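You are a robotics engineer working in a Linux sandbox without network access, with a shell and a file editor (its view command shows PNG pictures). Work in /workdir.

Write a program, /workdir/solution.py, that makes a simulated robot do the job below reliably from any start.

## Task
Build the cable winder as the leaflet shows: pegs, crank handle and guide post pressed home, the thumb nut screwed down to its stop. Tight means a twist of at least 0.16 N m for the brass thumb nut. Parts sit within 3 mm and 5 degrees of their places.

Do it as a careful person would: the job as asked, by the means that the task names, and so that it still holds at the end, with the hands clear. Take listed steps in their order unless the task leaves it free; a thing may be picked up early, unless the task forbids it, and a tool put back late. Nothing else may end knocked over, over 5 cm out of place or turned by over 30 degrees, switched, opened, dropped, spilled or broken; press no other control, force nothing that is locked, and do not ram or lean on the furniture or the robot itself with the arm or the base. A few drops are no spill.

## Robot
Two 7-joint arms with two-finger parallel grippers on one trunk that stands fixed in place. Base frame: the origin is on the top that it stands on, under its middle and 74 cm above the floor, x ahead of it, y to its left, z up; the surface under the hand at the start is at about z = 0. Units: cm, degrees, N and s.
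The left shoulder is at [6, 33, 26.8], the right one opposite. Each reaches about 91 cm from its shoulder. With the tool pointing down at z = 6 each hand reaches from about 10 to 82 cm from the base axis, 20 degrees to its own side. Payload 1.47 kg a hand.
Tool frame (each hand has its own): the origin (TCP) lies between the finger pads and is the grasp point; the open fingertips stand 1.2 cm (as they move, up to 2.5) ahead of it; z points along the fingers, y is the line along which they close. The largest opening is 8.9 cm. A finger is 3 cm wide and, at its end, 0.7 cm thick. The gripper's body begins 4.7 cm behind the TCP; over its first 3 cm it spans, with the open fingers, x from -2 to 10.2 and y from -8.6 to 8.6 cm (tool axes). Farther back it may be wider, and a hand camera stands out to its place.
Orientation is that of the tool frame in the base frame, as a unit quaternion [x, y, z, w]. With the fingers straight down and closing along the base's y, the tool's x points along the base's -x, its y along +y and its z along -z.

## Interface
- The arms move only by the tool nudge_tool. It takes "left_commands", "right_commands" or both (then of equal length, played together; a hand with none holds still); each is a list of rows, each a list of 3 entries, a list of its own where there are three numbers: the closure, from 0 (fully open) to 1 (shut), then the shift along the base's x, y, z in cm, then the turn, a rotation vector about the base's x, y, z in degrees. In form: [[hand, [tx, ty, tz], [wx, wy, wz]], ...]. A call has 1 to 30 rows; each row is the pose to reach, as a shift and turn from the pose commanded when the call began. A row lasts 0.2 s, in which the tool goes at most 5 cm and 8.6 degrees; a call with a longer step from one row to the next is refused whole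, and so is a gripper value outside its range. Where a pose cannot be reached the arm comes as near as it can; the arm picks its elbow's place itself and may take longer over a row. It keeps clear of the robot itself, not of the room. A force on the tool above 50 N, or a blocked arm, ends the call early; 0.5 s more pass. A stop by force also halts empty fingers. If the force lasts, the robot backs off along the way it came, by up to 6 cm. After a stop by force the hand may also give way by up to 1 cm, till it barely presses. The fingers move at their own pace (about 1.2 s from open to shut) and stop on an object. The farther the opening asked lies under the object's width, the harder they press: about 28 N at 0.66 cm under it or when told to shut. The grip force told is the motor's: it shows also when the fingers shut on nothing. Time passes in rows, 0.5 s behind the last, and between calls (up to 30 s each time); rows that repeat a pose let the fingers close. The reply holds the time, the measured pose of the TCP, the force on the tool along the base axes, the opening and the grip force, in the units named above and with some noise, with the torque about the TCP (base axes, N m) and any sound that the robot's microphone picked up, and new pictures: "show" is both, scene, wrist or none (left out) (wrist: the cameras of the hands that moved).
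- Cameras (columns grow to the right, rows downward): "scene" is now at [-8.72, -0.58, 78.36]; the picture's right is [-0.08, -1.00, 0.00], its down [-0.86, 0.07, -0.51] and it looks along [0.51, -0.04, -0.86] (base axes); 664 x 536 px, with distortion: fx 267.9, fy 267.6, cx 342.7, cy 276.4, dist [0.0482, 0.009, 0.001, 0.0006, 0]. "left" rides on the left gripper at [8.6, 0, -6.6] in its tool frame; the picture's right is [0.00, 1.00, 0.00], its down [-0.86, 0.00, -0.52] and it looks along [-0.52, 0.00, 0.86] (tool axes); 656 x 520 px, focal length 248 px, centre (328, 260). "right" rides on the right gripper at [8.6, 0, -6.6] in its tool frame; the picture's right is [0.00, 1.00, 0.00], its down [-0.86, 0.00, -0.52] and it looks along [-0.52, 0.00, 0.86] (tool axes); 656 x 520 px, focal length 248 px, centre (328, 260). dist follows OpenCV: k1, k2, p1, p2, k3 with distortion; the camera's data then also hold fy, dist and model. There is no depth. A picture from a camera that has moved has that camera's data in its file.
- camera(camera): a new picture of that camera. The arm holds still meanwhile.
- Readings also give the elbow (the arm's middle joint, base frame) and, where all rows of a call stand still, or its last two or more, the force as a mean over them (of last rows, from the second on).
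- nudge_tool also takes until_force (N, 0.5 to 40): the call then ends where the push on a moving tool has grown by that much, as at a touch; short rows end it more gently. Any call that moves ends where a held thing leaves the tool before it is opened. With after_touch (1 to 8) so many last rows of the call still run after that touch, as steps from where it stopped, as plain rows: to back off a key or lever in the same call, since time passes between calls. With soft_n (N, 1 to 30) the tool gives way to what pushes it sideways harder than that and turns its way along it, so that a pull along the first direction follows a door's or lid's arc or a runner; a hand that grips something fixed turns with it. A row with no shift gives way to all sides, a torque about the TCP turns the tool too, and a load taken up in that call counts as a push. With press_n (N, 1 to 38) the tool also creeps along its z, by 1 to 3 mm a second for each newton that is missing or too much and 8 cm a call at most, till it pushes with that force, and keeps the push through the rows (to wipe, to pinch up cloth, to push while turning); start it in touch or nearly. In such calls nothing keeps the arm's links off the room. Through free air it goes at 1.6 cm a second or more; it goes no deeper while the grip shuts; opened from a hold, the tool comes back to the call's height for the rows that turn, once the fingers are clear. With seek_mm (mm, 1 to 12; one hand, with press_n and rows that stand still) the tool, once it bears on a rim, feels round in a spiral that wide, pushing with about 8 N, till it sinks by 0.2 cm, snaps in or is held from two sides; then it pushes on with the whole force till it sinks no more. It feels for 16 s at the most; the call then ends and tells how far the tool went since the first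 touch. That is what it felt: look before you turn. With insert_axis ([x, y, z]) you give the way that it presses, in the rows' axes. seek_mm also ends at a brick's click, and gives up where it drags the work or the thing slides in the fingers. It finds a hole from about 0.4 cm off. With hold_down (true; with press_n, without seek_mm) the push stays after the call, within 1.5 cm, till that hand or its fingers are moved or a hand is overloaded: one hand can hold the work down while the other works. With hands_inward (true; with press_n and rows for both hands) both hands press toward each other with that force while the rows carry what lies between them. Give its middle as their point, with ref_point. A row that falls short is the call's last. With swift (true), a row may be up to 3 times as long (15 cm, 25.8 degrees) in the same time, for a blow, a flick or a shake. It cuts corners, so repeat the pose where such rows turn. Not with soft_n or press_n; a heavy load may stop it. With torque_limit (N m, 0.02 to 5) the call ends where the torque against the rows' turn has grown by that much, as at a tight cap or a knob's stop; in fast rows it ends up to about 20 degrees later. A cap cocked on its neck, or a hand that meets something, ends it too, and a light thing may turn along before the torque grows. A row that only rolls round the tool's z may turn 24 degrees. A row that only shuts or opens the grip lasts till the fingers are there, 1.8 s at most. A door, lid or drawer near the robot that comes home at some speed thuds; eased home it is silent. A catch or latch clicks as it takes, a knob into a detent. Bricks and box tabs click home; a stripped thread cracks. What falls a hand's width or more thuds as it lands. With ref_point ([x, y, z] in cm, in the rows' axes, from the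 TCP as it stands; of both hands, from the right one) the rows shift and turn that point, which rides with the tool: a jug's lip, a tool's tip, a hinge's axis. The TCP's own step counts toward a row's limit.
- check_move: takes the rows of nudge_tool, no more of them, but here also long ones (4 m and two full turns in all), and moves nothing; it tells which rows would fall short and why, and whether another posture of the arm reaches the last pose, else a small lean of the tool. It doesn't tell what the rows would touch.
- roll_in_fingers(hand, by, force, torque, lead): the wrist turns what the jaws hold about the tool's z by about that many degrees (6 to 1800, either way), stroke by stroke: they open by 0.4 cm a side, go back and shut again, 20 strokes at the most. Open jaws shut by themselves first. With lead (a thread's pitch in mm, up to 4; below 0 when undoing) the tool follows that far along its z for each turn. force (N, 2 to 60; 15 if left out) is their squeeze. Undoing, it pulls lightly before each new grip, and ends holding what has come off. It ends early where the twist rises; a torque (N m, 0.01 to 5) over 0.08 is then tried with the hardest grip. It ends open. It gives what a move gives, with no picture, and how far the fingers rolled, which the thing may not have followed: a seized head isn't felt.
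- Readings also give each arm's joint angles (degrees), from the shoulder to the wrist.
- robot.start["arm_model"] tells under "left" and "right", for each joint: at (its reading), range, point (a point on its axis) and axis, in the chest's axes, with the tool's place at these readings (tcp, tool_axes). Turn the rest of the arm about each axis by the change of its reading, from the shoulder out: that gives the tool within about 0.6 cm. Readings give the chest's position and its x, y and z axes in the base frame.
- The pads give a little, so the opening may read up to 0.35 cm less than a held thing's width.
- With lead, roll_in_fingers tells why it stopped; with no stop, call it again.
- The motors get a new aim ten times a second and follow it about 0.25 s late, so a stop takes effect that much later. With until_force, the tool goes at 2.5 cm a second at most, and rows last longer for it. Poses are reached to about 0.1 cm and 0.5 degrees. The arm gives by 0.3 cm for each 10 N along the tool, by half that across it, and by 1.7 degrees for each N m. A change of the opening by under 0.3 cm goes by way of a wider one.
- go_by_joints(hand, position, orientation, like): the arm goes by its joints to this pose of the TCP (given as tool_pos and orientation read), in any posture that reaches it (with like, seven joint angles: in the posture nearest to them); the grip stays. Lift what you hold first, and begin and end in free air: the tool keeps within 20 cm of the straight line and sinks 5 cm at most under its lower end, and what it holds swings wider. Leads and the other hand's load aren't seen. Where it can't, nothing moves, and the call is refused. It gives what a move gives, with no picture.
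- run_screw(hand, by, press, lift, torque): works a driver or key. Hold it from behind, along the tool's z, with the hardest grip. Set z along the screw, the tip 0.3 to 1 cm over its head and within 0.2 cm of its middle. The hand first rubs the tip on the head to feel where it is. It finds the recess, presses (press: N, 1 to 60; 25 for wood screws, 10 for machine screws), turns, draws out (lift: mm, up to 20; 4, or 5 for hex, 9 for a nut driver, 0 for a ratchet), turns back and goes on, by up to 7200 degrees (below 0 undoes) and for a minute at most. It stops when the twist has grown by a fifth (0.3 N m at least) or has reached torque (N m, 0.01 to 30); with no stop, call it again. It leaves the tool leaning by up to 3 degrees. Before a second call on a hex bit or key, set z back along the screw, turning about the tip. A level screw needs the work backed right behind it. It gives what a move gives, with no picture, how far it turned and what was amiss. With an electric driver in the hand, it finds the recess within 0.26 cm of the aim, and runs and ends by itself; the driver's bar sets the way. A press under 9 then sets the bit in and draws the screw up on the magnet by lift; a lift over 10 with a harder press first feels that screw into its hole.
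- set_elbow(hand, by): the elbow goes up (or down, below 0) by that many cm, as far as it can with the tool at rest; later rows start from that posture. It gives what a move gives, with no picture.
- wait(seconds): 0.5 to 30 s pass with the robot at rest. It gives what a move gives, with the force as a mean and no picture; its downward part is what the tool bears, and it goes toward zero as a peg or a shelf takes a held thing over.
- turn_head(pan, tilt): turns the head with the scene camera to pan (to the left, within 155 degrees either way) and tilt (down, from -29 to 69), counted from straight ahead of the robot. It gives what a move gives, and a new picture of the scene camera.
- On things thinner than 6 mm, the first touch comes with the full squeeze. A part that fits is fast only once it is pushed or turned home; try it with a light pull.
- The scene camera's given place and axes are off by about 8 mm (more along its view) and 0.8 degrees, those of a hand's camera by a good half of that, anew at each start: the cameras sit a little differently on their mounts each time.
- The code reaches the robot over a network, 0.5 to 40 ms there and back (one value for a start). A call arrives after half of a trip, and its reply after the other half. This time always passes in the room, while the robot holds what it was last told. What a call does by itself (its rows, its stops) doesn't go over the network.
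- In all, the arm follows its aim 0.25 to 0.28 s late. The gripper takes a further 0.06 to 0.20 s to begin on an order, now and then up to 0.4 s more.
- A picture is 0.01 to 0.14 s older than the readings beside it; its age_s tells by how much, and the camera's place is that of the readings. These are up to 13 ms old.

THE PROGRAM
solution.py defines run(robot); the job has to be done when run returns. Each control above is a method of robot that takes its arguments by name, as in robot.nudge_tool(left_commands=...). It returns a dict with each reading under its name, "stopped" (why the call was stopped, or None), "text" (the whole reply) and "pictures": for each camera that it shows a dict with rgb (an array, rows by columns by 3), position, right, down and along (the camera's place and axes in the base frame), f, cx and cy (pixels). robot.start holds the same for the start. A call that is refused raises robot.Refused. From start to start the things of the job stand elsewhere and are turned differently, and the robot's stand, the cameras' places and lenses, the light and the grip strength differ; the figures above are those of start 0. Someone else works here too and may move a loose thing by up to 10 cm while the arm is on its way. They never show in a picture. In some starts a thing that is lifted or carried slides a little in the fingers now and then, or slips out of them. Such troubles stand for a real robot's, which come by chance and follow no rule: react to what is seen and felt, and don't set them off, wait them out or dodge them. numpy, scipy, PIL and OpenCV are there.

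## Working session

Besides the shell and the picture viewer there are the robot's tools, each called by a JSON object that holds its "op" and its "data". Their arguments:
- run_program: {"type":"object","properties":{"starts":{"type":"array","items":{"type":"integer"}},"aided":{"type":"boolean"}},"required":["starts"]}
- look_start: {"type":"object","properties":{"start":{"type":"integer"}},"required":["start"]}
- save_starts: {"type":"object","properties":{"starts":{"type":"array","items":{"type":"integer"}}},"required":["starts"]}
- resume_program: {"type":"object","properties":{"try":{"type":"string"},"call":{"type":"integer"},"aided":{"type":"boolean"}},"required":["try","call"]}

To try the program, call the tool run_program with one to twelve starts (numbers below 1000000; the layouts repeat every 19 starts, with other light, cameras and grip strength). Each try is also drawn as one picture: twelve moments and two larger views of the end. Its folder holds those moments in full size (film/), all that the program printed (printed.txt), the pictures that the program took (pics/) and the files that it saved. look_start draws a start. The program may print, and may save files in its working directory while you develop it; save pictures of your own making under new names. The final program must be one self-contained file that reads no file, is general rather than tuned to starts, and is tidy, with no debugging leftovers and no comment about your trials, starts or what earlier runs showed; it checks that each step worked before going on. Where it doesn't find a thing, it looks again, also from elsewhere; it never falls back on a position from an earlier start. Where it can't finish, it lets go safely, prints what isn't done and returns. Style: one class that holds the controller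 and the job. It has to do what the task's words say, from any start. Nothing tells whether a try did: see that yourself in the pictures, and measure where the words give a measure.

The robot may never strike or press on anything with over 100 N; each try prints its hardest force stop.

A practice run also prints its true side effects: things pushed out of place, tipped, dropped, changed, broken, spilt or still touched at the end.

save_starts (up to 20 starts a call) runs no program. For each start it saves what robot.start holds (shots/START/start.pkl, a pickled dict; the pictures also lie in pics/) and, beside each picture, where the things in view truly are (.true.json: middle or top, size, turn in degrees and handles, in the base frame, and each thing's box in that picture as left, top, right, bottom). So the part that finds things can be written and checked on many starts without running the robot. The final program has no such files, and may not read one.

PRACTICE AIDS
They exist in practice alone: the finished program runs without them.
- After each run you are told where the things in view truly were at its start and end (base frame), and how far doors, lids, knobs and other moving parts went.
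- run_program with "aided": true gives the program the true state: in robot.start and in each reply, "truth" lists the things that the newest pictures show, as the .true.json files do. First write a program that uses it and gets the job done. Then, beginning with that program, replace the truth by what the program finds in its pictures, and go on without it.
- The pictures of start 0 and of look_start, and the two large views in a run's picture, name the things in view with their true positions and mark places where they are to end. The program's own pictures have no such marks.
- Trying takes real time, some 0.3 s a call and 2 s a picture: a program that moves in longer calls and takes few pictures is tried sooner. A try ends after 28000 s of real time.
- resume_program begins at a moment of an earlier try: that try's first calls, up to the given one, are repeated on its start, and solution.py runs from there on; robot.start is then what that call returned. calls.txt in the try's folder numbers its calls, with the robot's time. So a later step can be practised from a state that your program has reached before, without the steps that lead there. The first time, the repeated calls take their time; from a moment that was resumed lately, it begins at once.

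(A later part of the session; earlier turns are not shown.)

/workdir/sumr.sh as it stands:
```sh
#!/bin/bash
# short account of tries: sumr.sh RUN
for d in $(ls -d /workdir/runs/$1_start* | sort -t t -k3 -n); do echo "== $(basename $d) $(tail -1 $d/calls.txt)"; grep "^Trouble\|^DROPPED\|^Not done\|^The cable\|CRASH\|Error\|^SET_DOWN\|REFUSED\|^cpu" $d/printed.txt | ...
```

{"op": "run_program", "data": {"starts": [38,39,41,42,44,45,46,47], "aided": true}}

```text
start 38: the program ran to its end; ended at 2245 s after 882 calls; force stops 0; side effects: none; picture: runs/025_start38/film.png
truly, at the start (base frame, cm): winder foot middle [32.9, -4.5, 5.8], turned -105.0 degrees; orange bearing ring middle [21.5, 5.0, 0.6], turned -130.0 degrees; blue disc middle [18.6, 13.9, 1.6], turned 94.0 degrees; yellow disc middle [33.5, 13.2, 1.3], turned -67.0 degrees; winding peg middle [15.9, -20.3, 2.7], turned 177.0 degrees; winding peg middle [39.0, -16.5, 2.7], turned 4.0 degrees; winding peg middle [21.9, -21.5, 2.7], turned -85.0 degrees; winding peg middle [19.5, -30.3, 2.7], turned 29.0 degrees; brass thumb nut middle [28.7, 25.9, 0.7], turned 137.0 degrees; red crank handle middle [39.2, -31.5, 2.7], turned 130.0 degrees; black guide post middle [14.7, -5.5, 3.6], turned 97.0 degrees; peg block middle [31.5, -24.5, 0.9], turned -90.0 degrees; black fuse cap middle [41.5, 28.5, 1.3], turned 90.0 degrees; cable winder leaflet middle [61.3, -5.7, 13.3], turned -89.0 degrees; ceramic fuse middle [42.8, 35.5, 2.0], turned 90.0 degrees; purple cell middle [43.9, 41.5, 3.5], turned -90.0 degrees
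truly, at the end (base frame, cm): winder foot middle [32.9, -4.5, 5.8], turned -105.0 degrees; blue disc middle [33.5, -2.1, 4.6], turned 81.0 degrees; yellow disc middle [33.5, 13.2, 1.3], turned -67.0 degrees; winding peg middle [30.7, -15.1, 0.7], turned -51.0 degrees; winding peg middle [34.0, 0.8, 5.9], turned 42.0 degrees; winding peg middle [33.0, -5.1, 5.9], turned -66.0 degrees; winding peg middle [36.5, -2.6, 5.9], turned 64.0 degrees; brass thumb nut middle [28.7, 25.9, 0.7], turned 137.0 degrees; red crank handle middle [39.2, -31.5, 2.7], turned 130.0 degrees; black guide post middle [14.7, -5.5, 3.6], turned 97.0 degrees; silver battery charger middle [39.8, 51.0, 3.4], turned 90.0 degrees; plug block middle [42.8, 56.0, 1.8], turned -90.0 degrees; green blanking plug middle [39.8, 42.0, 2.4], turned 90.0 degrees; purple cell middle [43.9, 41.5, 3.5], turned -90.0 degrees; purple cell middle [47.7, 41.5, 3.5], turned 90.0 degrees; ceramic fuse middle [42.8, 35.5, 2.0], turned 90.0 degrees
 t2208 nudge r 10 [24.09, -16.23, 22.98] F [-0.2, -0.4, 0.6] w 0.61 0.1 e36  
   879 t2209 nudge r 1 [24.09, -16.23, 22.98] F [-0.3, 0.2, -0.4] w 0.61 0.1 e36 show=wrist  
  * is_seated ('peg', False, array([0.03, 0.01, 0.55, 0.  ])) ['0.11/968']
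  * take_stock missing []; block[ 31.57 -24.54  -0.  ] yellow[33.53 13.17  0.  ] nut[28.71 25.89  0.  ] post[14.77 -5.54  0.  ] handle[ 39.29 -31.59   0.  ] peg[ 28.74 -16.85   0.7 ] ['0.16/893']
Trouble: no peg is found within reach.
FINISH 
RECOVER 
   880 t2240 nudge r 3 [24.09, -16.23, 22.98] F [0.6, -0.6, -0.1] w 0.61 0.1 e36  
   881 t2241 nudge r 1 [24.09, -16.23, 22.98] F [-0.8, -0.4, -0.1] w 0.61 0.1 e36  
   882 t2245 nudge r 15 [29.87, -56.07, 30.01] F [-0.4, 0.4, 0.1] w 0.61 0.0 e55  
Not done: peg, yellow, nut, handle, post
cpu 1746

start 39: the program ran to its end; ended at 2895 s after 1198 calls; force stops 0; side effects: none; picture: runs/025_start39/film.png
truly, at the start (base frame, cm): winder foot middle [22.6, -1.8, 5.8], turned -97.0 degrees; orange bearing ring middle [34.1, 7.3, 0.6], turned 159.0 degrees; blue disc middle [18.8, 15.5, 1.6], turned 9.0 degrees; yellow disc middle [42.1, 17.7, 1.3], turned -140.0 degrees; winding peg middle [14.3, -22.8, 2.7], turned 157.0 degrees; winding peg middle [43.1, -17.7, 2.7], turned -173.0 degrees; winding peg middle [28.8, -13.1, 2.7], turned 119.0 degrees; winding peg middle [24.2, -33.8, 2.7], turned -85.0 degrees; brass thumb nut middle [47.4, -11.5, 0.7], turned -162.0 degrees; red crank handle middle [45.2, -30.3, 2.7], turned -128.0 degrees; black guide post middle [42.1, -11.6, 3.6], turned -120.0 degrees; cable winder leaflet middle [62.4, -4.0, 13.3], turned -90.0 degrees; black fuse cap middle [41.5, 28.5, 1.3], turned 90.0 degrees; peg block middle [31.5, -24.5, 0.9], turned -90.0 degrees; ceramic fuse middle [42.8, 35.5, 2.0], turned 90.0 degrees; purple cell middle [43.9, 41.5, 3.5], turned -90.0 degrees
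truly, at the end (base frame, cm): winder foot middle [22.6, -1.8, 5.8], turned -97.0 degrees; blue disc middle [22.9, 0.6, 4.6], turned -7.0 degrees; yellow disc middle [22.9, 0.6, 8.9], turned -97.0 degrees; winding peg middle [25.9, 0.3, 5.9], turned 133.0 degrees; winding peg middle [19.9, 1.0, 5.8], turned 161.0 degrees; winding peg middle [22.5, -2.4, 5.8], turned 112.0 degrees; winding peg middle [23.3, 3.6, 5.9], turned -17.0 degrees; brass thumb nut middle [22.9, 0.6, 10.9], turned -167.0 degrees; red crank handle middle [20.2, -1.5, 10.4], turned -75.0 degrees; black guide post middle [27.5, -8.8, 2.1], turned -108.0 degrees; silver battery charger middle [39.8, 51.0, 3.4], turned 90.0 degrees; plug block middle [42.8, 56.0, 1.8], turned -90.0 degrees; green blanking plug middle [39.8, 42.0, 2.4], turned 90.0 degrees; purple cell middle [43.9, 41.5, 3.5], turned -90.0 degrees; purple cell middle [47.7, 41.5, 3.5], turned 90.0 degrees; ceramic fuse middle [42.8, 35.5, 2.0], turned 90.0 degrees
.0] F [-1.0, -1.1, 0.7] w 0.53 0.0 e45  
   1192 t2856 nudge r 1 [32.08, -29.39, 23.01] F [-0.5, -0.4, -0.8] w 0.53 0.1 e45 show=wrist  
   1194 t2859 nudge r 10 [23.74, -13.39, 22.96] F [-1.1, 0.1, -0.1] w 0.53 0.0 e40  
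   1195 t2859 nudge r 1 [23.75, -13.4, 22.95] F [0.1, -0.1, 0.4] w 0.53 0.1 e40 show=wrist  
  * is_seated ('post', False, array([-0.02, -0.  ,  0.5 ,  0.  ])) ['0.11/919']
  * take_stock missing ['post']; block[ 31.52 -24.43  -0.  ] ['0.26/1118']
Trouble: no post is found within reach.
FINISH 
RECOVER 
   1196 t2890 nudge r 3 [23.75, -13.4, 22.96] F [-0.2, 0.8, 0.2] w 0.53 0.1 e39  
   1197 t2891 nudge r 1 [23.75, -13.4, 22.96] F [0.0, 0.2, -0.2] w 0.53 0.1 e39  
   1198 t2895 nudge r 16 [30.14, -55.95, 30.17] F [-0.2, 0.8, 0.0] w 0.53 0.0 e55  
Not done: post
cpu 1055

start 41: the program ran to its end; ended at 781 s after 389 calls; force stops 0; side effects: none; picture: runs/025_start41/film.png
truly, at the start (base frame, cm): winder foot middle [23.4, 1.5, 5.8], turned 176.0 degrees; orange bearing ring middle [43.0, -0.2, 0.6], turned 53.0 degrees; blue disc middle [16.6, 17.3, 1.6], turned 8.0 degrees; yellow disc middle [35.9, 23.0, 1.3], turned -115.0 degrees; winding peg middle [9.8, -10.9, 2.7], turned -130.0 degrees; winding peg middle [34.3, -3.1, 2.7], turned -18.0 degrees; winding peg middle [15.2, -9.5, 2.7], turned 14.0 degrees; winding peg middle [28.5, 9.7, 2.7], turned -58.0 degrees; brass thumb nut middle [40.0, -26.1, 0.7], turned 173.0 degrees; red crank handle middle [44.3, -14.7, 2.7], turned 132.0 degrees; black guide post middle [29.7, -25.8, 0.9], turned -7.0 degrees; cable winder leaflet middle [57.4, 1.0, 13.3], turned -90.0 degrees; light switch rocker middle [68.5, -42.0, 45.3], turned to 7.0 degrees (shut -7.0, open 7.0); peg block middle [30.9, -14.9, 0.9], turned -87.0 degrees; black fuse cap middle [36.5, 33.5, 1.3], turned 90.0 degrees
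truly, at the end (base frame, cm): winder foot middle [23.4, 1.5, 5.8], turned 176.0 degrees; orange bearing ring middle [33.4, 0.4, 0.6], turned 57.0 degrees; blue disc middle [16.6, 17.3, 1.6], turned 8.0 degrees; yellow disc middle [35.9, 23.0, 1.3], turned -115.0 degrees; winding peg middle [9.8, -10.9, 2.7], turned -130.0 degrees; winding peg middle [34.3, -3.1, 2.7], turned -18.0 degrees; winding peg middle [15.2, -9.5, 2.7], turned 14.0 degrees; winding peg middle [28.5, 9.7, 2.7], turned -58.0 degrees; brass thumb nut middle [40.0, -26.1, 0.7], turned 173.0 degrees; red crank handle middle [44.3, -14.7, 2.7], turned 132.0 degrees; black guide post middle [29.7, -25.8, 0.9], turned -7.0 degrees; silver battery charger middle [34.8, 56.0, 3.4], turned 90.0 degrees; green blanking plug middle [34.8, 47.0, 2.4], turned 90.0 degrees; purple cell middle [38.9, 46.5, 3.5], turned -90.0 degrees; plug block middle [37.8, 61.0, 1.8], turned -90.0 degrees; purple cell middle [42.7, 46.5, 3.5], turned 90.0 degrees
truly, parts that move: light switch rocker turns from -7 (shut) to 7 (open) degrees: 7 at the start, 7 to 7 on the way, 7 at the end
 0.59 0.1 e50 show=wrist  
  * is_seated ('ring', False, array([-0.  , -0.  ,  0.03,  0.  ])) ['0.17/491']
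  * take_stock missing []; block[ 30.91 -14.87  -0.  ] blue[16.62 17.32 -0.  ] yellow[35.92 23.05  0.  ] nut[ 39.97 -26.11  -0.  ] handle[ 44.28 -14.75  -0.  ] peg[  9.8  -10.88   0.  ] peg[28.54  9.77  0.  ] peg[15.17 -9.45  0.  ] peg[34.29 -3.05  0.  ] post[ 29.89 -22.26   0.69] ring[33.39  0.46 -0.  ] ['0.89/413']
Trouble: no ring is found within reach.
FINISH 
RECOVER 
   387 t777 nudge r 3 [28.05, -24.55, 23.04] F [0.1, 0.1, 0.2] w 0.59 0.0 e50  
   388 t778 nudge r 1 [28.05, -24.56, 23.04] F [0.2, 0.0, -0.2] w 0.59 0.1 e50  
   389 t781 nudge r 12 [30.01, -56.0, 30.0] F [0.4, -0.5, 0.4] w 0.59 0.0 e41  
Not done: ring, blue, peg, peg, peg, peg, yellow, nut, handle, post
cpu 90

start 42: the program ran to its end; ended at 1472 s after 637 calls; force stops 0; side effects: none; picture: runs/025_start42/film.png
truly, at the start (base frame, cm): winder foot middle [25.1, 1.1, 5.8], turned -100.0 degrees; orange bearing ring middle [46.2, 2.9, 0.6], turned -130.0 degrees; blue disc middle [26.1, 23.3, 1.6], turned 0.0 degrees; yellow disc middle [43.4, 13.3, 1.3], turned 123.0 degrees; winding peg middle [36.8, -3.4, 2.7], turned 94.0 degrees; winding peg middle [23.2, -36.9, 2.7], turned -179.0 degrees; winding peg middle [43.4, -4.6, 2.7], turned 159.0 degrees; winding peg middle [13.1, -8.9, 2.7], turned -87.0 degrees; brass thumb nut middle [17.8, -12.9, 0.7], turned 176.0 degrees; red crank handle middle [13.2, -15.4, 2.7], turned -4.0 degrees; black guide post middle [45.8, -24.6, 3.6], turned -134.0 degrees; peg block middle [31.5, -19.5, 0.9], turned -90.0 degrees; cable winder leaflet middle [62.3, 0.7, 13.3], turned -92.0 degrees; black fuse cap middle [41.5, 33.5, 1.3], turned 90.0 degrees; ceramic fuse middle [42.8, 40.5, 2.0], turned 90.0 degrees
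truly, at the end (base frame, cm): winder foot middle [24.9, 1.1, 5.8], turned -98.0 degrees; blue disc middle [25.3, 3.5, 4.6], turned -9.0 degrees; yellow disc middle [25.3, 3.5, 8.9], turned -100.0 degrees; winding peg middle [24.8, 0.6, 5.8], turned -38.0 degrees; winding peg middle [22.4, 4.0, 5.9], turned -65.0 degrees; winding peg middle [28.3, 3.1, 5.9], turned 174.0 degrees; winding peg middle [25.8, 6.5, 5.9], turned -95.0 degrees; brass thumb nut middle [25.3, 3.5, 10.9], turned -180.0 degrees; red crank handle middle [22.6, 1.6, 10.4], turned -3.0 degrees; black guide post middle [24.1, -4.8, 4.2], turned -82.0 degrees; silver battery charger middle [39.8, 56.0, 3.4], turned 90.0 degrees; green blanking plug middle [39.8, 47.0, 2.4], turned 90.0 degrees; purple cell middle [43.9, 46.5, 3.5], turned -90.0 degrees; plug block middle [42.8, 61.0, 1.8], turned -90.0 degrees; purple cell middle [47.7, 46.5, 3.5], turned 90.0 degrees; black fuse cap middle [41.5, 33.5, 1.3], turned 90.0 degrees
  snap
   631 t1461 nudge r 3 [24.12, -4.79, 7.39] F [-0.8, 0.3, -0.5] w 2.77 0.1 e57  
   632 t1463 nudge r 7 [24.13, -4.85, 16.99] F [-0.6, -0.4, 0.3] w 2.77 0.1 e56  
   633 t1464 nudge r 1 [24.09, -4.84, 16.95] F [-0.2, 0.3, 0.6] w 2.77 0.0 e56 show=wrist  
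  * is_seated ('post', True, array([ 0.  , -0.  , -0.18,  0.  ])) ['0.95/81']
The post is mounted.
  * complete [25.31  3.59] -98.3 spool -99.8 ['0.95/81']
FINISH 
RECOVER 
   634 t1465 nudge r 3 [24.09, -4.84, 16.95] F [0.0, -1.3, 0.4] w 2.77 0.0 e56  
   635 t1466 nudge r 1 [24.1, -4.96, 17.48] F [-0.2, -0.2, 0.4] w 2.77 0.1 e56  
   636 t1471 nudge r 20 [31.07, -53.47, 29.42] F [0.5, -1.3, -0.5] w 2.77 0.0 e54  
   637 t1472 nudge r 2 [30.06, -55.99, 29.93] F [-0.8, -0.3, 0.0] w 2.77 0.1 e54  
The cable winder is built.
cpu 768

start 44: the program ran to its end; ended at 1201 s after 581 calls; force stops 0; side effects: none; picture: runs/025_start44/film.png
truly, at the start (base frame, cm): winder foot middle [25.6, 2.2, 5.8], turned 130.0 degrees; orange bearing ring middle [43.3, -1.4, 0.6], turned -176.0 degrees; blue disc middle [27.5, 24.3, 1.6], turned 161.0 degrees; yellow disc middle [41.8, 23.7, 1.3], turned -98.0 degrees; winding peg middle [39.3, -8.5, 2.7], turned -41.0 degrees; winding peg middle [43.8, -9.6, 2.7], turned 138.0 degrees; winding peg middle [37.3, -0.5, 2.7], turned 111.0 degrees; winding peg middle [41.6, -26.8, 2.7], turned 161.0 degrees; brass thumb nut middle [41.0, 10.7, 0.7], turned 171.0 degrees; red crank handle middle [47.8, -15.0, 2.7], turned -100.0 degrees; black guide post middle [22.9, -10.8, 3.6], turned 76.0 degrees; black fuse cap middle [41.5, 33.5, 1.3], turned 90.0 degrees; peg block middle [31.5, -19.5, 0.9], turned -90.0 degrees; ceramic fuse middle [42.8, 40.5, 2.0], turned 90.0 degrees; cable winder leaflet middle [62.6, -1.0, 13.3], turned -92.0 degrees; purple cell middle [43.9, 46.5, 3.5], turned -90.0 degrees
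truly, at the end (base frame, cm): winder foot middle [25.5, 2.2, 5.8], turned 129.0 degrees; blue disc middle [27.1, 0.3, 4.6], turned 129.0 degrees; yellow disc middle [27.1, 0.3, 8.9], turned 130.0 degrees; winding peg middle [29.0, -2.0, 5.9], turned -46.0 degrees; winding peg middle [29.4, 2.2, 5.8], turned 136.0 degrees; winding peg middle [24.7, -1.6, 5.9], turned -110.0 degrees; winding peg middle [25.2, 2.7, 5.9], turned -145.0 degrees; brass thumb nut middle [27.1, 0.4, 10.9], turned 137.0 degrees; red crank handle middle [27.4, 3.8, 10.3], turned -19.0 degrees; black guide post middle [21.7, 6.9, 4.2], turned 99.0 degrees; silver battery charger middle [39.8, 56.0, 3.4], turned 90.0 degrees; green blanking plug middle [39.8, 47.0, 2.4], turned 90.0 degrees; purple cell middle [43.9, 46.5, 3.5], turned -90.0 degrees; plug block middle [42.8, 61.0, 1.8], turned -90.0 degrees; purple cell middle [47.7, 46.5, 3.5], turned 90.0 degrees; ceramic fuse middle [42.8, 40.5, 2.0], turned 90.0 degrees
ess_n=13  snap
   575 t1190 nudge l 3 [21.69, 6.85, 7.42] F [-0.1, 0.6, 0.0] w 2.82 0.0 e56  
   576 t1192 nudge l 7 [21.65, 7.01, 16.89] F [-0.3, 0.4, -0.2] w 2.82 0.1 e54  
   577 t1193 nudge l 1 [21.66, 6.98, 16.87] F [0.0, 0.9, -0.6] w 2.82 0.0 e55 show=wrist  
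  * is_seated ('post', True, array([-0.  ,  0.  , -0.03,  0.  ])) ['0.81/89']
The post is mounted.
  * complete [27.11  0.31] 129.3 spool 129.3 ['0.81/89']
FINISH 
RECOVER 
   578 t1194 nudge l 3 [21.65, 6.99, 16.86] F [0.1, -0.4, -0.2] w 2.82 0.0 e55  
   579 t1195 nudge l 1 [21.67, 6.91, 17.57] F [-0.1, 0.2, 0.2] w 2.82 0.1 e54  
   580 t1200 nudge l 20 [31.12, 53.82, 29.48] F [0.4, -0.6, 0.0] w 2.82 0.0 e51  
   581 t1201 nudge l 2 [29.99, 55.84, 29.93] F [0.3, -0.6, -0.4] w 2.82 0.1 e51  
The cable winder is built.
cpu 134

start 45: the program ran to its end; ended at 1354 s after 804 calls; force stops 0; side effects: none; picture: runs/025_start45/film.png
truly, at the start (base frame, cm): winder foot middle [29.8, 2.1, 5.8], turned -89.0 degrees; orange bearing ring middle [38.8, 1.1, 0.6], turned 131.0 degrees; blue disc middle [18.8, 19.1, 1.6], turned -73.0 degrees; yellow disc middle [34.6, 20.0, 1.3], turned -33.0 degrees; winding peg middle [38.7, -13.1, 2.7], turned 131.0 degrees; winding peg middle [2.3, -11.3, 2.7], turned 179.0 degrees; winding peg middle [34.6, -25.8, 2.7], turned -31.0 degrees; winding peg middle [38.0, -5.5, 2.7], turned -174.0 degrees; brass thumb nut middle [43.7, -7.6, 0.7], turned -72.0 degrees; red crank handle middle [13.5, -2.1, 2.7], turned 173.0 degrees; black guide post middle [9.1, -9.9, 3.6], turned 161.0 degrees; cable winder leaflet middle [57.7, -9.6, 13.3], turned -89.0 degrees; peg block middle [26.5, -19.5, 0.9], turned -90.0 degrees; black fuse cap middle [36.5, 33.5, 1.3], turned 90.0 degrees
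truly, at the end (base frame, cm): winder foot middle [20.7, 0.2, 5.8], turned -84.0 degrees; blue disc middle [20.4, 2.6, 4.6], turned -84.0 degrees; yellow disc middle [20.5, 2.6, 8.9], turned -85.0 degrees; winding peg middle [17.5, 2.3, 5.9], turned 55.0 degrees; winding peg middle [23.4, 2.9, 5.9], turned -71.0 degrees; winding peg middle [20.8, -0.4, 5.9], turned 177.0 degrees; brass thumb nut middle [20.4, 2.6, 10.9], turned -101.0 degrees; red crank handle middle [18.2, 0.0, 10.4], turned -169.0 degrees; black guide post middle [21.3, -5.9, 4.2], turned 167.0 degrees; silver battery charger middle [34.8, 56.0, 3.4], turned 90.0 degrees; green blanking plug middle [34.8, 47.0, 2.4], turned 90.0 degrees; purple cell middle [38.9, 46.5, 3.5], turned -90.0 degrees; plug block middle [37.8, 61.0, 1.8], turned -90.0 degrees; purple cell middle [42.7, 46.5, 3.5], turned 90.0 degrees; ceramic fuse middle [37.8, 40.5, 2.0], turned 90.0 degrees; charging bar leaflet middle [57.8, 59.0, 13.3], turned -90.0 degrees
truly, parts that move: light switch rocker turns from -7 (shut) to 7 (open) degrees: 7 at the start, 7 to 7 on the way, 7 at the end
 press_n=13  snap
   798 t1344 nudge l 3 [21.3, -5.88, 7.41] F [0.5, 0.1, -0.3] w 2.81 0.2 e55  
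   799 t1346 nudge l 7 [21.35, -5.79, 16.9] F [0.7, 0.3, 0.4] w 2.81 0.1 e57  
   800 t1346 nudge l 1 [21.34, -5.8, 16.87] F [-0.6, 0.3, 0.7] w 2.81 0.2 e57 show=wrist  
  * is_seated ('post', True, array([-0.  , -0.  , -0.19,  0.  ])) ['0.81/81']
The post is mounted.
  * complete [20.44  2.69] -84.1 spool -84.5 ['0.81/81']
FINISH 
RECOVER 
   801 t1348 nudge l 3 [21.34, -5.8, 16.86] F [0.2, -0.2, -0.3] w 2.81 0.1 e57  
   802 t1348 nudge l 1 [21.4, -5.74, 17.52] F [-0.1, -0.3, 0.8] w 2.81 0.0 e57  
   803 t1353 nudge l 20 [31.13, 53.4, 29.45] F [-0.2, 0.8, -0.4] w 2.81 0.0 e54  
   804 t1354 nudge l 2 [30.05, 56.1, 29.99] F [0.2, 0.2, -0.4] w 2.81 0.1 e54  
The cable winder is built.
cpu 241

start 46: the program ran to its end; ended at 1849 s after 894 calls; force stops 0; side effects: none; picture: runs/025_start46/film.png
truly, at the start (base frame, cm): winder foot middle [24.4, 1.9, 5.8], turned -83.0 degrees; orange bearing ring middle [36.0, -11.0, 0.6], turned -154.0 degrees; blue disc middle [18.0, 20.5, 1.6], turned 42.0 degrees; yellow disc middle [35.0, 22.6, 1.3], turned 137.0 degrees; winding peg middle [38.9, 4.1, 2.7], turned 89.0 degrees; winding peg middle [41.3, -23.8, 2.7], turned 86.0 degrees; winding peg middle [9.3, 4.4, 2.7], turned 159.0 degrees; winding peg middle [43.1, -14.9, 2.7], turned -85.0 degrees; brass thumb nut middle [10.2, -10.6, 0.7], turned 87.0 degrees; red crank handle middle [14.5, -14.2, 2.7], turned -118.0 degrees; black guide post middle [20.8, -30.7, 3.6], turned 140.0 degrees; cable winder leaflet middle [57.2, 0.7, 13.3], turned -91.0 degrees; peg block middle [26.5, -19.5, 0.9], turned -90.0 degrees; black fuse cap middle [36.5, 33.5, 1.3], turned 90.0 degrees; ceramic fuse middle [37.8, 40.5, 2.0], turned 90.0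 degrees; purple cell middle [38.9, 46.5, 3.5], turned -90.0 degrees
truly, at the end (base frame, cm): winder foot middle [24.4, 1.9, 5.8], turned -83.0 degrees; blue disc middle [24.1, 4.3, 4.6], turned 8.0 degrees; yellow disc middle [24.1, 4.3, 8.9], turned -83.0 degrees; winding peg middle [24.5, 1.3, 5.9], turned 67.0 degrees; winding peg middle [21.1, 3.9, 5.9], turned 21.0 degrees; winding peg middle [23.7, 7.3, 5.9], turned -163.0 degrees; winding peg middle [27.1, 4.7, 5.9], turned -50.0 degrees; brass thumb nut middle [33.5, -9.0, 1.4], turned 89.0 degrees; red crank handle middle [14.5, -14.2, 2.7], turned -118.0 degrees; black guide post middle [20.8, -30.7, 3.6], turned 140.0 degrees; silver battery charger middle [34.8, 56.0, 3.4], turned 90.0 degrees; green blanking plug middle [34.8, 47.0, 2.4], turned 90.0 degrees; purple cell middle [38.9, 46.5, 3.5], turned -90.0 degrees; plug block middle [37.8, 61.0, 1.8], turned -90.0 degrees; purple cell middle [42.7, 46.5, 3.5], turned 90.0 degrees; ceramic fuse middle [37.8, 40.5, 2.0], turned 90.0 degrees
truly, parts that move: light switch rocker turns from -7 (shut) to 7 (open) degrees: 7 at the start, 7 to 7 on the way, 7 at the end
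udge r 1 [31.72, -25.64, 22.84] F [-0.2, 0.0, 0.5] w 0.55 0.0 e49 show=wrist  
   890 t1821 nudge r 12 [24.1, -9.82, 23.12] F [-0.4, -0.4, 0.2] w 0.55 0.1 e37  
   891 t1822 nudge r 1 [24.1, -9.82, 23.11] F [-0.8, -0.4, -0.1] w 0.55 0.0 e37 show=wrist  
  * is_seated ('nut', False, array([-0.02, -0.01,  0.14,  0.  ])) ['0.22/860']
  * take_stock missing ['nut']; block[ 26.48 -19.52  -0.  ] post[ 20.74 -30.77   0.  ] handle[ 14.42 -14.29   0.  ] ['0.21/638']
Trouble: no nut is found within reach.
FINISH 
RECOVER 
   892 t1844 nudge r 3 [24.1, -9.82, 23.12] F [0.5, -0.6, 0.4] w 0.55 0.0 e37  
   893 t1844 nudge r 1 [24.1, -9.82, 23.12] F [-0.5, -0.2, -0.4] w 0.55 0.1 e37  
   894 t1849 nudge r 18 [30.23, -55.96, 30.04] F [0.0, 0.0, -0.5] w 0.55 0.0 e55  
Not done: nut, handle, post
cpu 341

start 47: the program ran to its end; ended at 1287 s after 681 calls; force stops 0; side effects: none; picture: runs/025_start47/film.png
truly, at the start (base frame, cm): winder foot middle [12.9, 2.8, 5.8], turned -98.0 degrees; orange bearing ring middle [35.5, -12.2, 0.6], turned 77.0 degrees; blue disc middle [41.9, 5.2, 1.6], turned 29.0 degrees; yellow disc middle [29.4, 18.2, 1.3], turned 173.0 degrees; winding peg middle [29.5, -12.7, 2.7], turned 21.0 degrees; winding peg middle [48.6, -13.5, 2.7], turned -56.0 degrees; winding peg middle [49.0, -19.2, 2.7], turned -99.0 degrees; winding peg middle [11.1, -16.7, 2.7], turned 168.0 degrees; brass thumb nut middle [46.4, -31.4, 0.7], turned -82.0 degrees; red crank handle middle [17.2, -13.7, 2.7], turned -133.0 degrees; black guide post middle [23.1, -12.2, 3.6], turned -40.0 degrees; peg block middle [31.5, -24.5, 0.9], turned -90.0 degrees; cable winder leaflet middle [61.9, -8.8, 13.3], turned -89.0 degrees; black fuse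 cap middle [41.5, 28.5, 1.3], turned 90.0 degrees; light switch rocker middle [73.5, -47.0, 45.3], turned to 7.0 degrees (shut -7.0, open 7.0); ceramic fuse middle [42.8, 35.5, 2.0], turned 90.0 degrees
truly, at the end (base frame, cm): winder foot middle [12.9, 2.7, 5.8], turned -97.0 degrees; blue disc middle [13.2, 5.1, 4.6], turned 92.0 degrees; yellow disc middle [29.4, 18.2, 1.3], turned 173.0 degrees; winding peg middle [19.8, 3.8, 0.7], turned -9.0 degrees; winding peg middle [13.0, 8.1, 5.9], turned -8.0 degrees; winding peg middle [16.2, 5.2, 5.9], turned -39.0 degrees; winding peg middle [13.3, 2.1, 5.9], turned 94.0 degrees; brass thumb nut middle [46.4, -31.4, 0.7], turned -82.0 degrees; red crank handle middle [17.2, -13.7, 2.7], turned -133.0 degrees; black guide post middle [23.1, -12.2, 3.6], turned -40.0 degrees; silver battery charger middle [39.8, 51.0, 3.4], turned 90.0 degrees; plug block middle [42.8, 56.0, 1.8], turned -90.0 degrees; green blanking plug middle [39.8, 42.0, 2.4], turned 90.0 degrees; purple cell middle [43.9, 41.5, 3.5], turned -90.0 degrees; purple cell middle [47.7, 41.5, 3.5], turned 90.0 degrees; ceramic fuse middle [42.8, 35.5, 2.0], turned 90.0 degrees
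truly, parts that move: light switch rocker turns from -7 (shut) to 7 (open) degrees: 7 at the start, 7 to 7 on the way, 7 at the end
t1275 nudge r 18 [28.02, -20.99, 23.01] F [0.2, -0.1, -0.2] w 0.56 0.1 e52  
   678 t1276 nudge r 1 [28.03, -20.98, 23.02] F [0.3, -1.1, 0.9] w 0.56 0.0 e52 show=wrist  
  * is_seated ('peg', False, array([-0.01,  0.02,  0.22, -0.  ])) ['0.19/345']
  * take_stock missing []; block[ 31.57 -24.53  -0.  ] yellow[29.45 18.13  0.  ] nut[ 46.48 -31.47  -0.  ] post[ 23.17 -12.31   0.  ] handle[ 17.2  -13.83   0.  ] peg[20.31  6.35  0.7 ] ['0.65/568']
Trouble: no peg is found within reach.
FINISH 
RECOVER 
   679 t1283 nudge r 3 [28.03, -20.98, 23.01] F [1.5, 0.1, -0.6] w 0.56 0.1 e52  
   680 t1283 nudge r 1 [28.03, -20.98, 23.01] F [0.9, 0.1, -0.2] w 0.56 0.0 e52  
   681 t1286 nudge r 13 [30.05, -56.04, 29.93] F [0.1, 0.2, 0.4] w 0.56 0.1 e51  
Not done: peg, yellow, nut, handle, post
cpu 337
```

```bash
cd /workdir; ./sumr.sh 025 | sed 's/array//g' | grep -v "test drop"
```

```text
== 025_start38 882 2244.8 s nudge_tool
      1 DROPPED peg at [34.87 -4.93 19.23] [(([ 30.7, -15.1,   0.7]), 90), (([ 39. , -16.5,   2.7]), 0), (([32.9, -5.1,  5.8]), 0), (([ 19.5, -30.3,   2.7]), 0)]
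     12 Trouble: no peg is found within reach.
      1 Not done: peg, yellow, nut, handle, post
      1 cpu 1746
   seeks 0, aligns 11
== 025_start39 1198 2894.9 s nudge_tool
      1 DROPPED blue at [24.03  3.01 18.85] [(([24.6, 15.3,  1.6]), 0)]
      1 DROPPED peg at [25.5   0.25 18.85] [(([ 14.3, -22.8,   2.7]), 0), (([ 28.8, -13.1,   2.7]), 0), (([ 24.2, -33.8,   2.7]), 0)]
      1 DROPPED peg at [ 24.09 -22.75  19.04] [(([ 14.2, -22.7,   2.7]), 0), (([45.8, -8.4,  0.7]), 90), (([22.5, -2.5,  5.9]), 0), (([23.3,  3.5,  5.9]), 1)]
      1 SET_DOWN 
      1 DROPPED peg at [41.86 -3.24 17.52] [(([25.8,  0.3,  5.9]), 0), (([46.6, -3.8,  0.7]), 90), (([22.6, -2.4,  5.9]), 0), (([23.1,  3.6,  5.9]), 1)]
      1 SET_DOWN 
      1 DROPPED nut at [29.06 -1.08 17.49] [(([39.2, -5.3,  0.7]), 0)]
      1 Trouble: the right hand was stopped in row 9 (right hand): the held thing left the tool; the commanded pose is now the measured one.
     11 Trouble: no post is found within reach.
      1 Not done: post
      1 cpu 1055
   seeks 1, aligns 18
== 025_start41 389 780.8 s nudge_tool
      1 DROPPED ring at [25.59  1.   17.46] [(([33.4,  0.4,  0.6]), 0)]
     11 Trouble: no ring is found within reach.
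      1 Not done: ring, blue, peg, peg, peg, peg, yellow, nut, handle, post
      1 cpu 90
   seeks 0, aligns 0
== 025_start42 637 1471.6 s nudge_tool
      1 DROPPED ring at [34.32  2.95 17.44] [(([47.3,  2.3,  0.6]), 0)]
      1 DROPPED peg at [23.94  3.59 19.17] [(([38.1, -4.3,  0.7]), 90), (([ 23.2, -36.9,   2.7]), 0), (([28.5,  3.2,  5.8]), 0), (([13.1, -8.9,  2.7]), 0)]
      3 Trouble: no peg is found within reach.
      1 DROPPED nut at [24.95 -2.11 17.53] [(([ 23.1, -13.1,   0.7]), 0)]
      1 The cable winder is built.
      1 cpu 768
   seeks 3, aligns 20
== 025_start44 581 1200.6 s nudge_tool
      1 DROPPED ring at [27.63  0.42 17.45] [(([29.6, -7.4,  0.6]), 180)]
      1 DROPPED blue at [26.92 18.23 19.02] [(([27.1, 24.5,  1.6]), 0)]
      1 SET_DOWN 
      1 DROPPED yellow at [39.48 17.34 18.59] [(([40.9, 21.8,  1.3]), 0)]
      1 DROPPED handle at [40.85 -6.   19.42] [(([ 47.8, -15.1,   2.7]), 0)]
      1 DROPPED post at [24.06 -4.86 20.83] [(([ 24.5, -10.6,   3.6]), 0)]
      1 The cable winder is built.
      1 cpu 134
   seeks 3, aligns 20
== 025_start45 804 1353.9 s nudge_tool
      1 DROPPED ring at [32.18  3.71 17.41] [(([38.8,  1. ,  0.6]), 0)]
      1 Trouble: the left hand was stopped in row 1 (left hand): the held thing left the tool; the commanded pose is now the measured one.
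      1 DROPPED peg at [ 33.96 -20.01  19.17] [(([20.1,  5.5,  5.9]), 0), (([  2.3, -11.3,   2.7]), 0), (([ 33.8, -28.1,   0.7]), 90), (([20.7, -0.4,  5.9]), 0)]
      1 Trouble: the left hand was stopped in row 9 (left hand): the held thing left the tool; the commanded pose is now the measured one.
      2 SET_DOWN 
      1 DROPPED yellow at [22.31  2.27 18.54] [(([29.7,  8.5,  1.3]), 0)]
      1 The cable winder is built.
      1 cpu 241
   seeks 2, aligns 20
== 025_start46 894 1849.2 s nudge_tool
      1 DROPPED blue at [24.   12.02 19.3 ] [(([18.6, 20.6,  1.6]), 0)]
      1 DROPPED peg at [36.58 -7.15 19.02] [(([38.9,  4.1,  2.7]), 0), (([ 37.5, -10.1,   0.7]), 90), (([9.3, 4.4, 2.7]), 0), (([27. ,  4.8,  5.9]), 0)]
      1 DROPPED nut at [24.04  1.79 17.81] [(([33.5, -9. ,  1.4]), 90)]
     11 Trouble: no nut is found within reach.
      1 Not done: nut, handle, post
      1 cpu 341
   seeks 2, aligns 14
== 025_start47 681 1286.5 s nudge_tool
      1 DROPPED ring at [13.48  5.12 17.77] [(([23.2,  5.8,  0.6]), 0)]
      1 DROPPED peg at [10.28  4.83 19.12] [(([19.8,  3.8,  0.7]), 90), (([16.2,  5.1,  5.9]), 0), (([ 11.1, -16.7,   2.7]), 0)]
     12 Trouble: no peg is found within reach.
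      1 Not done: peg, yellow, nut, handle, post
      1 cpu 337
   seeks 2, aligns 10
```

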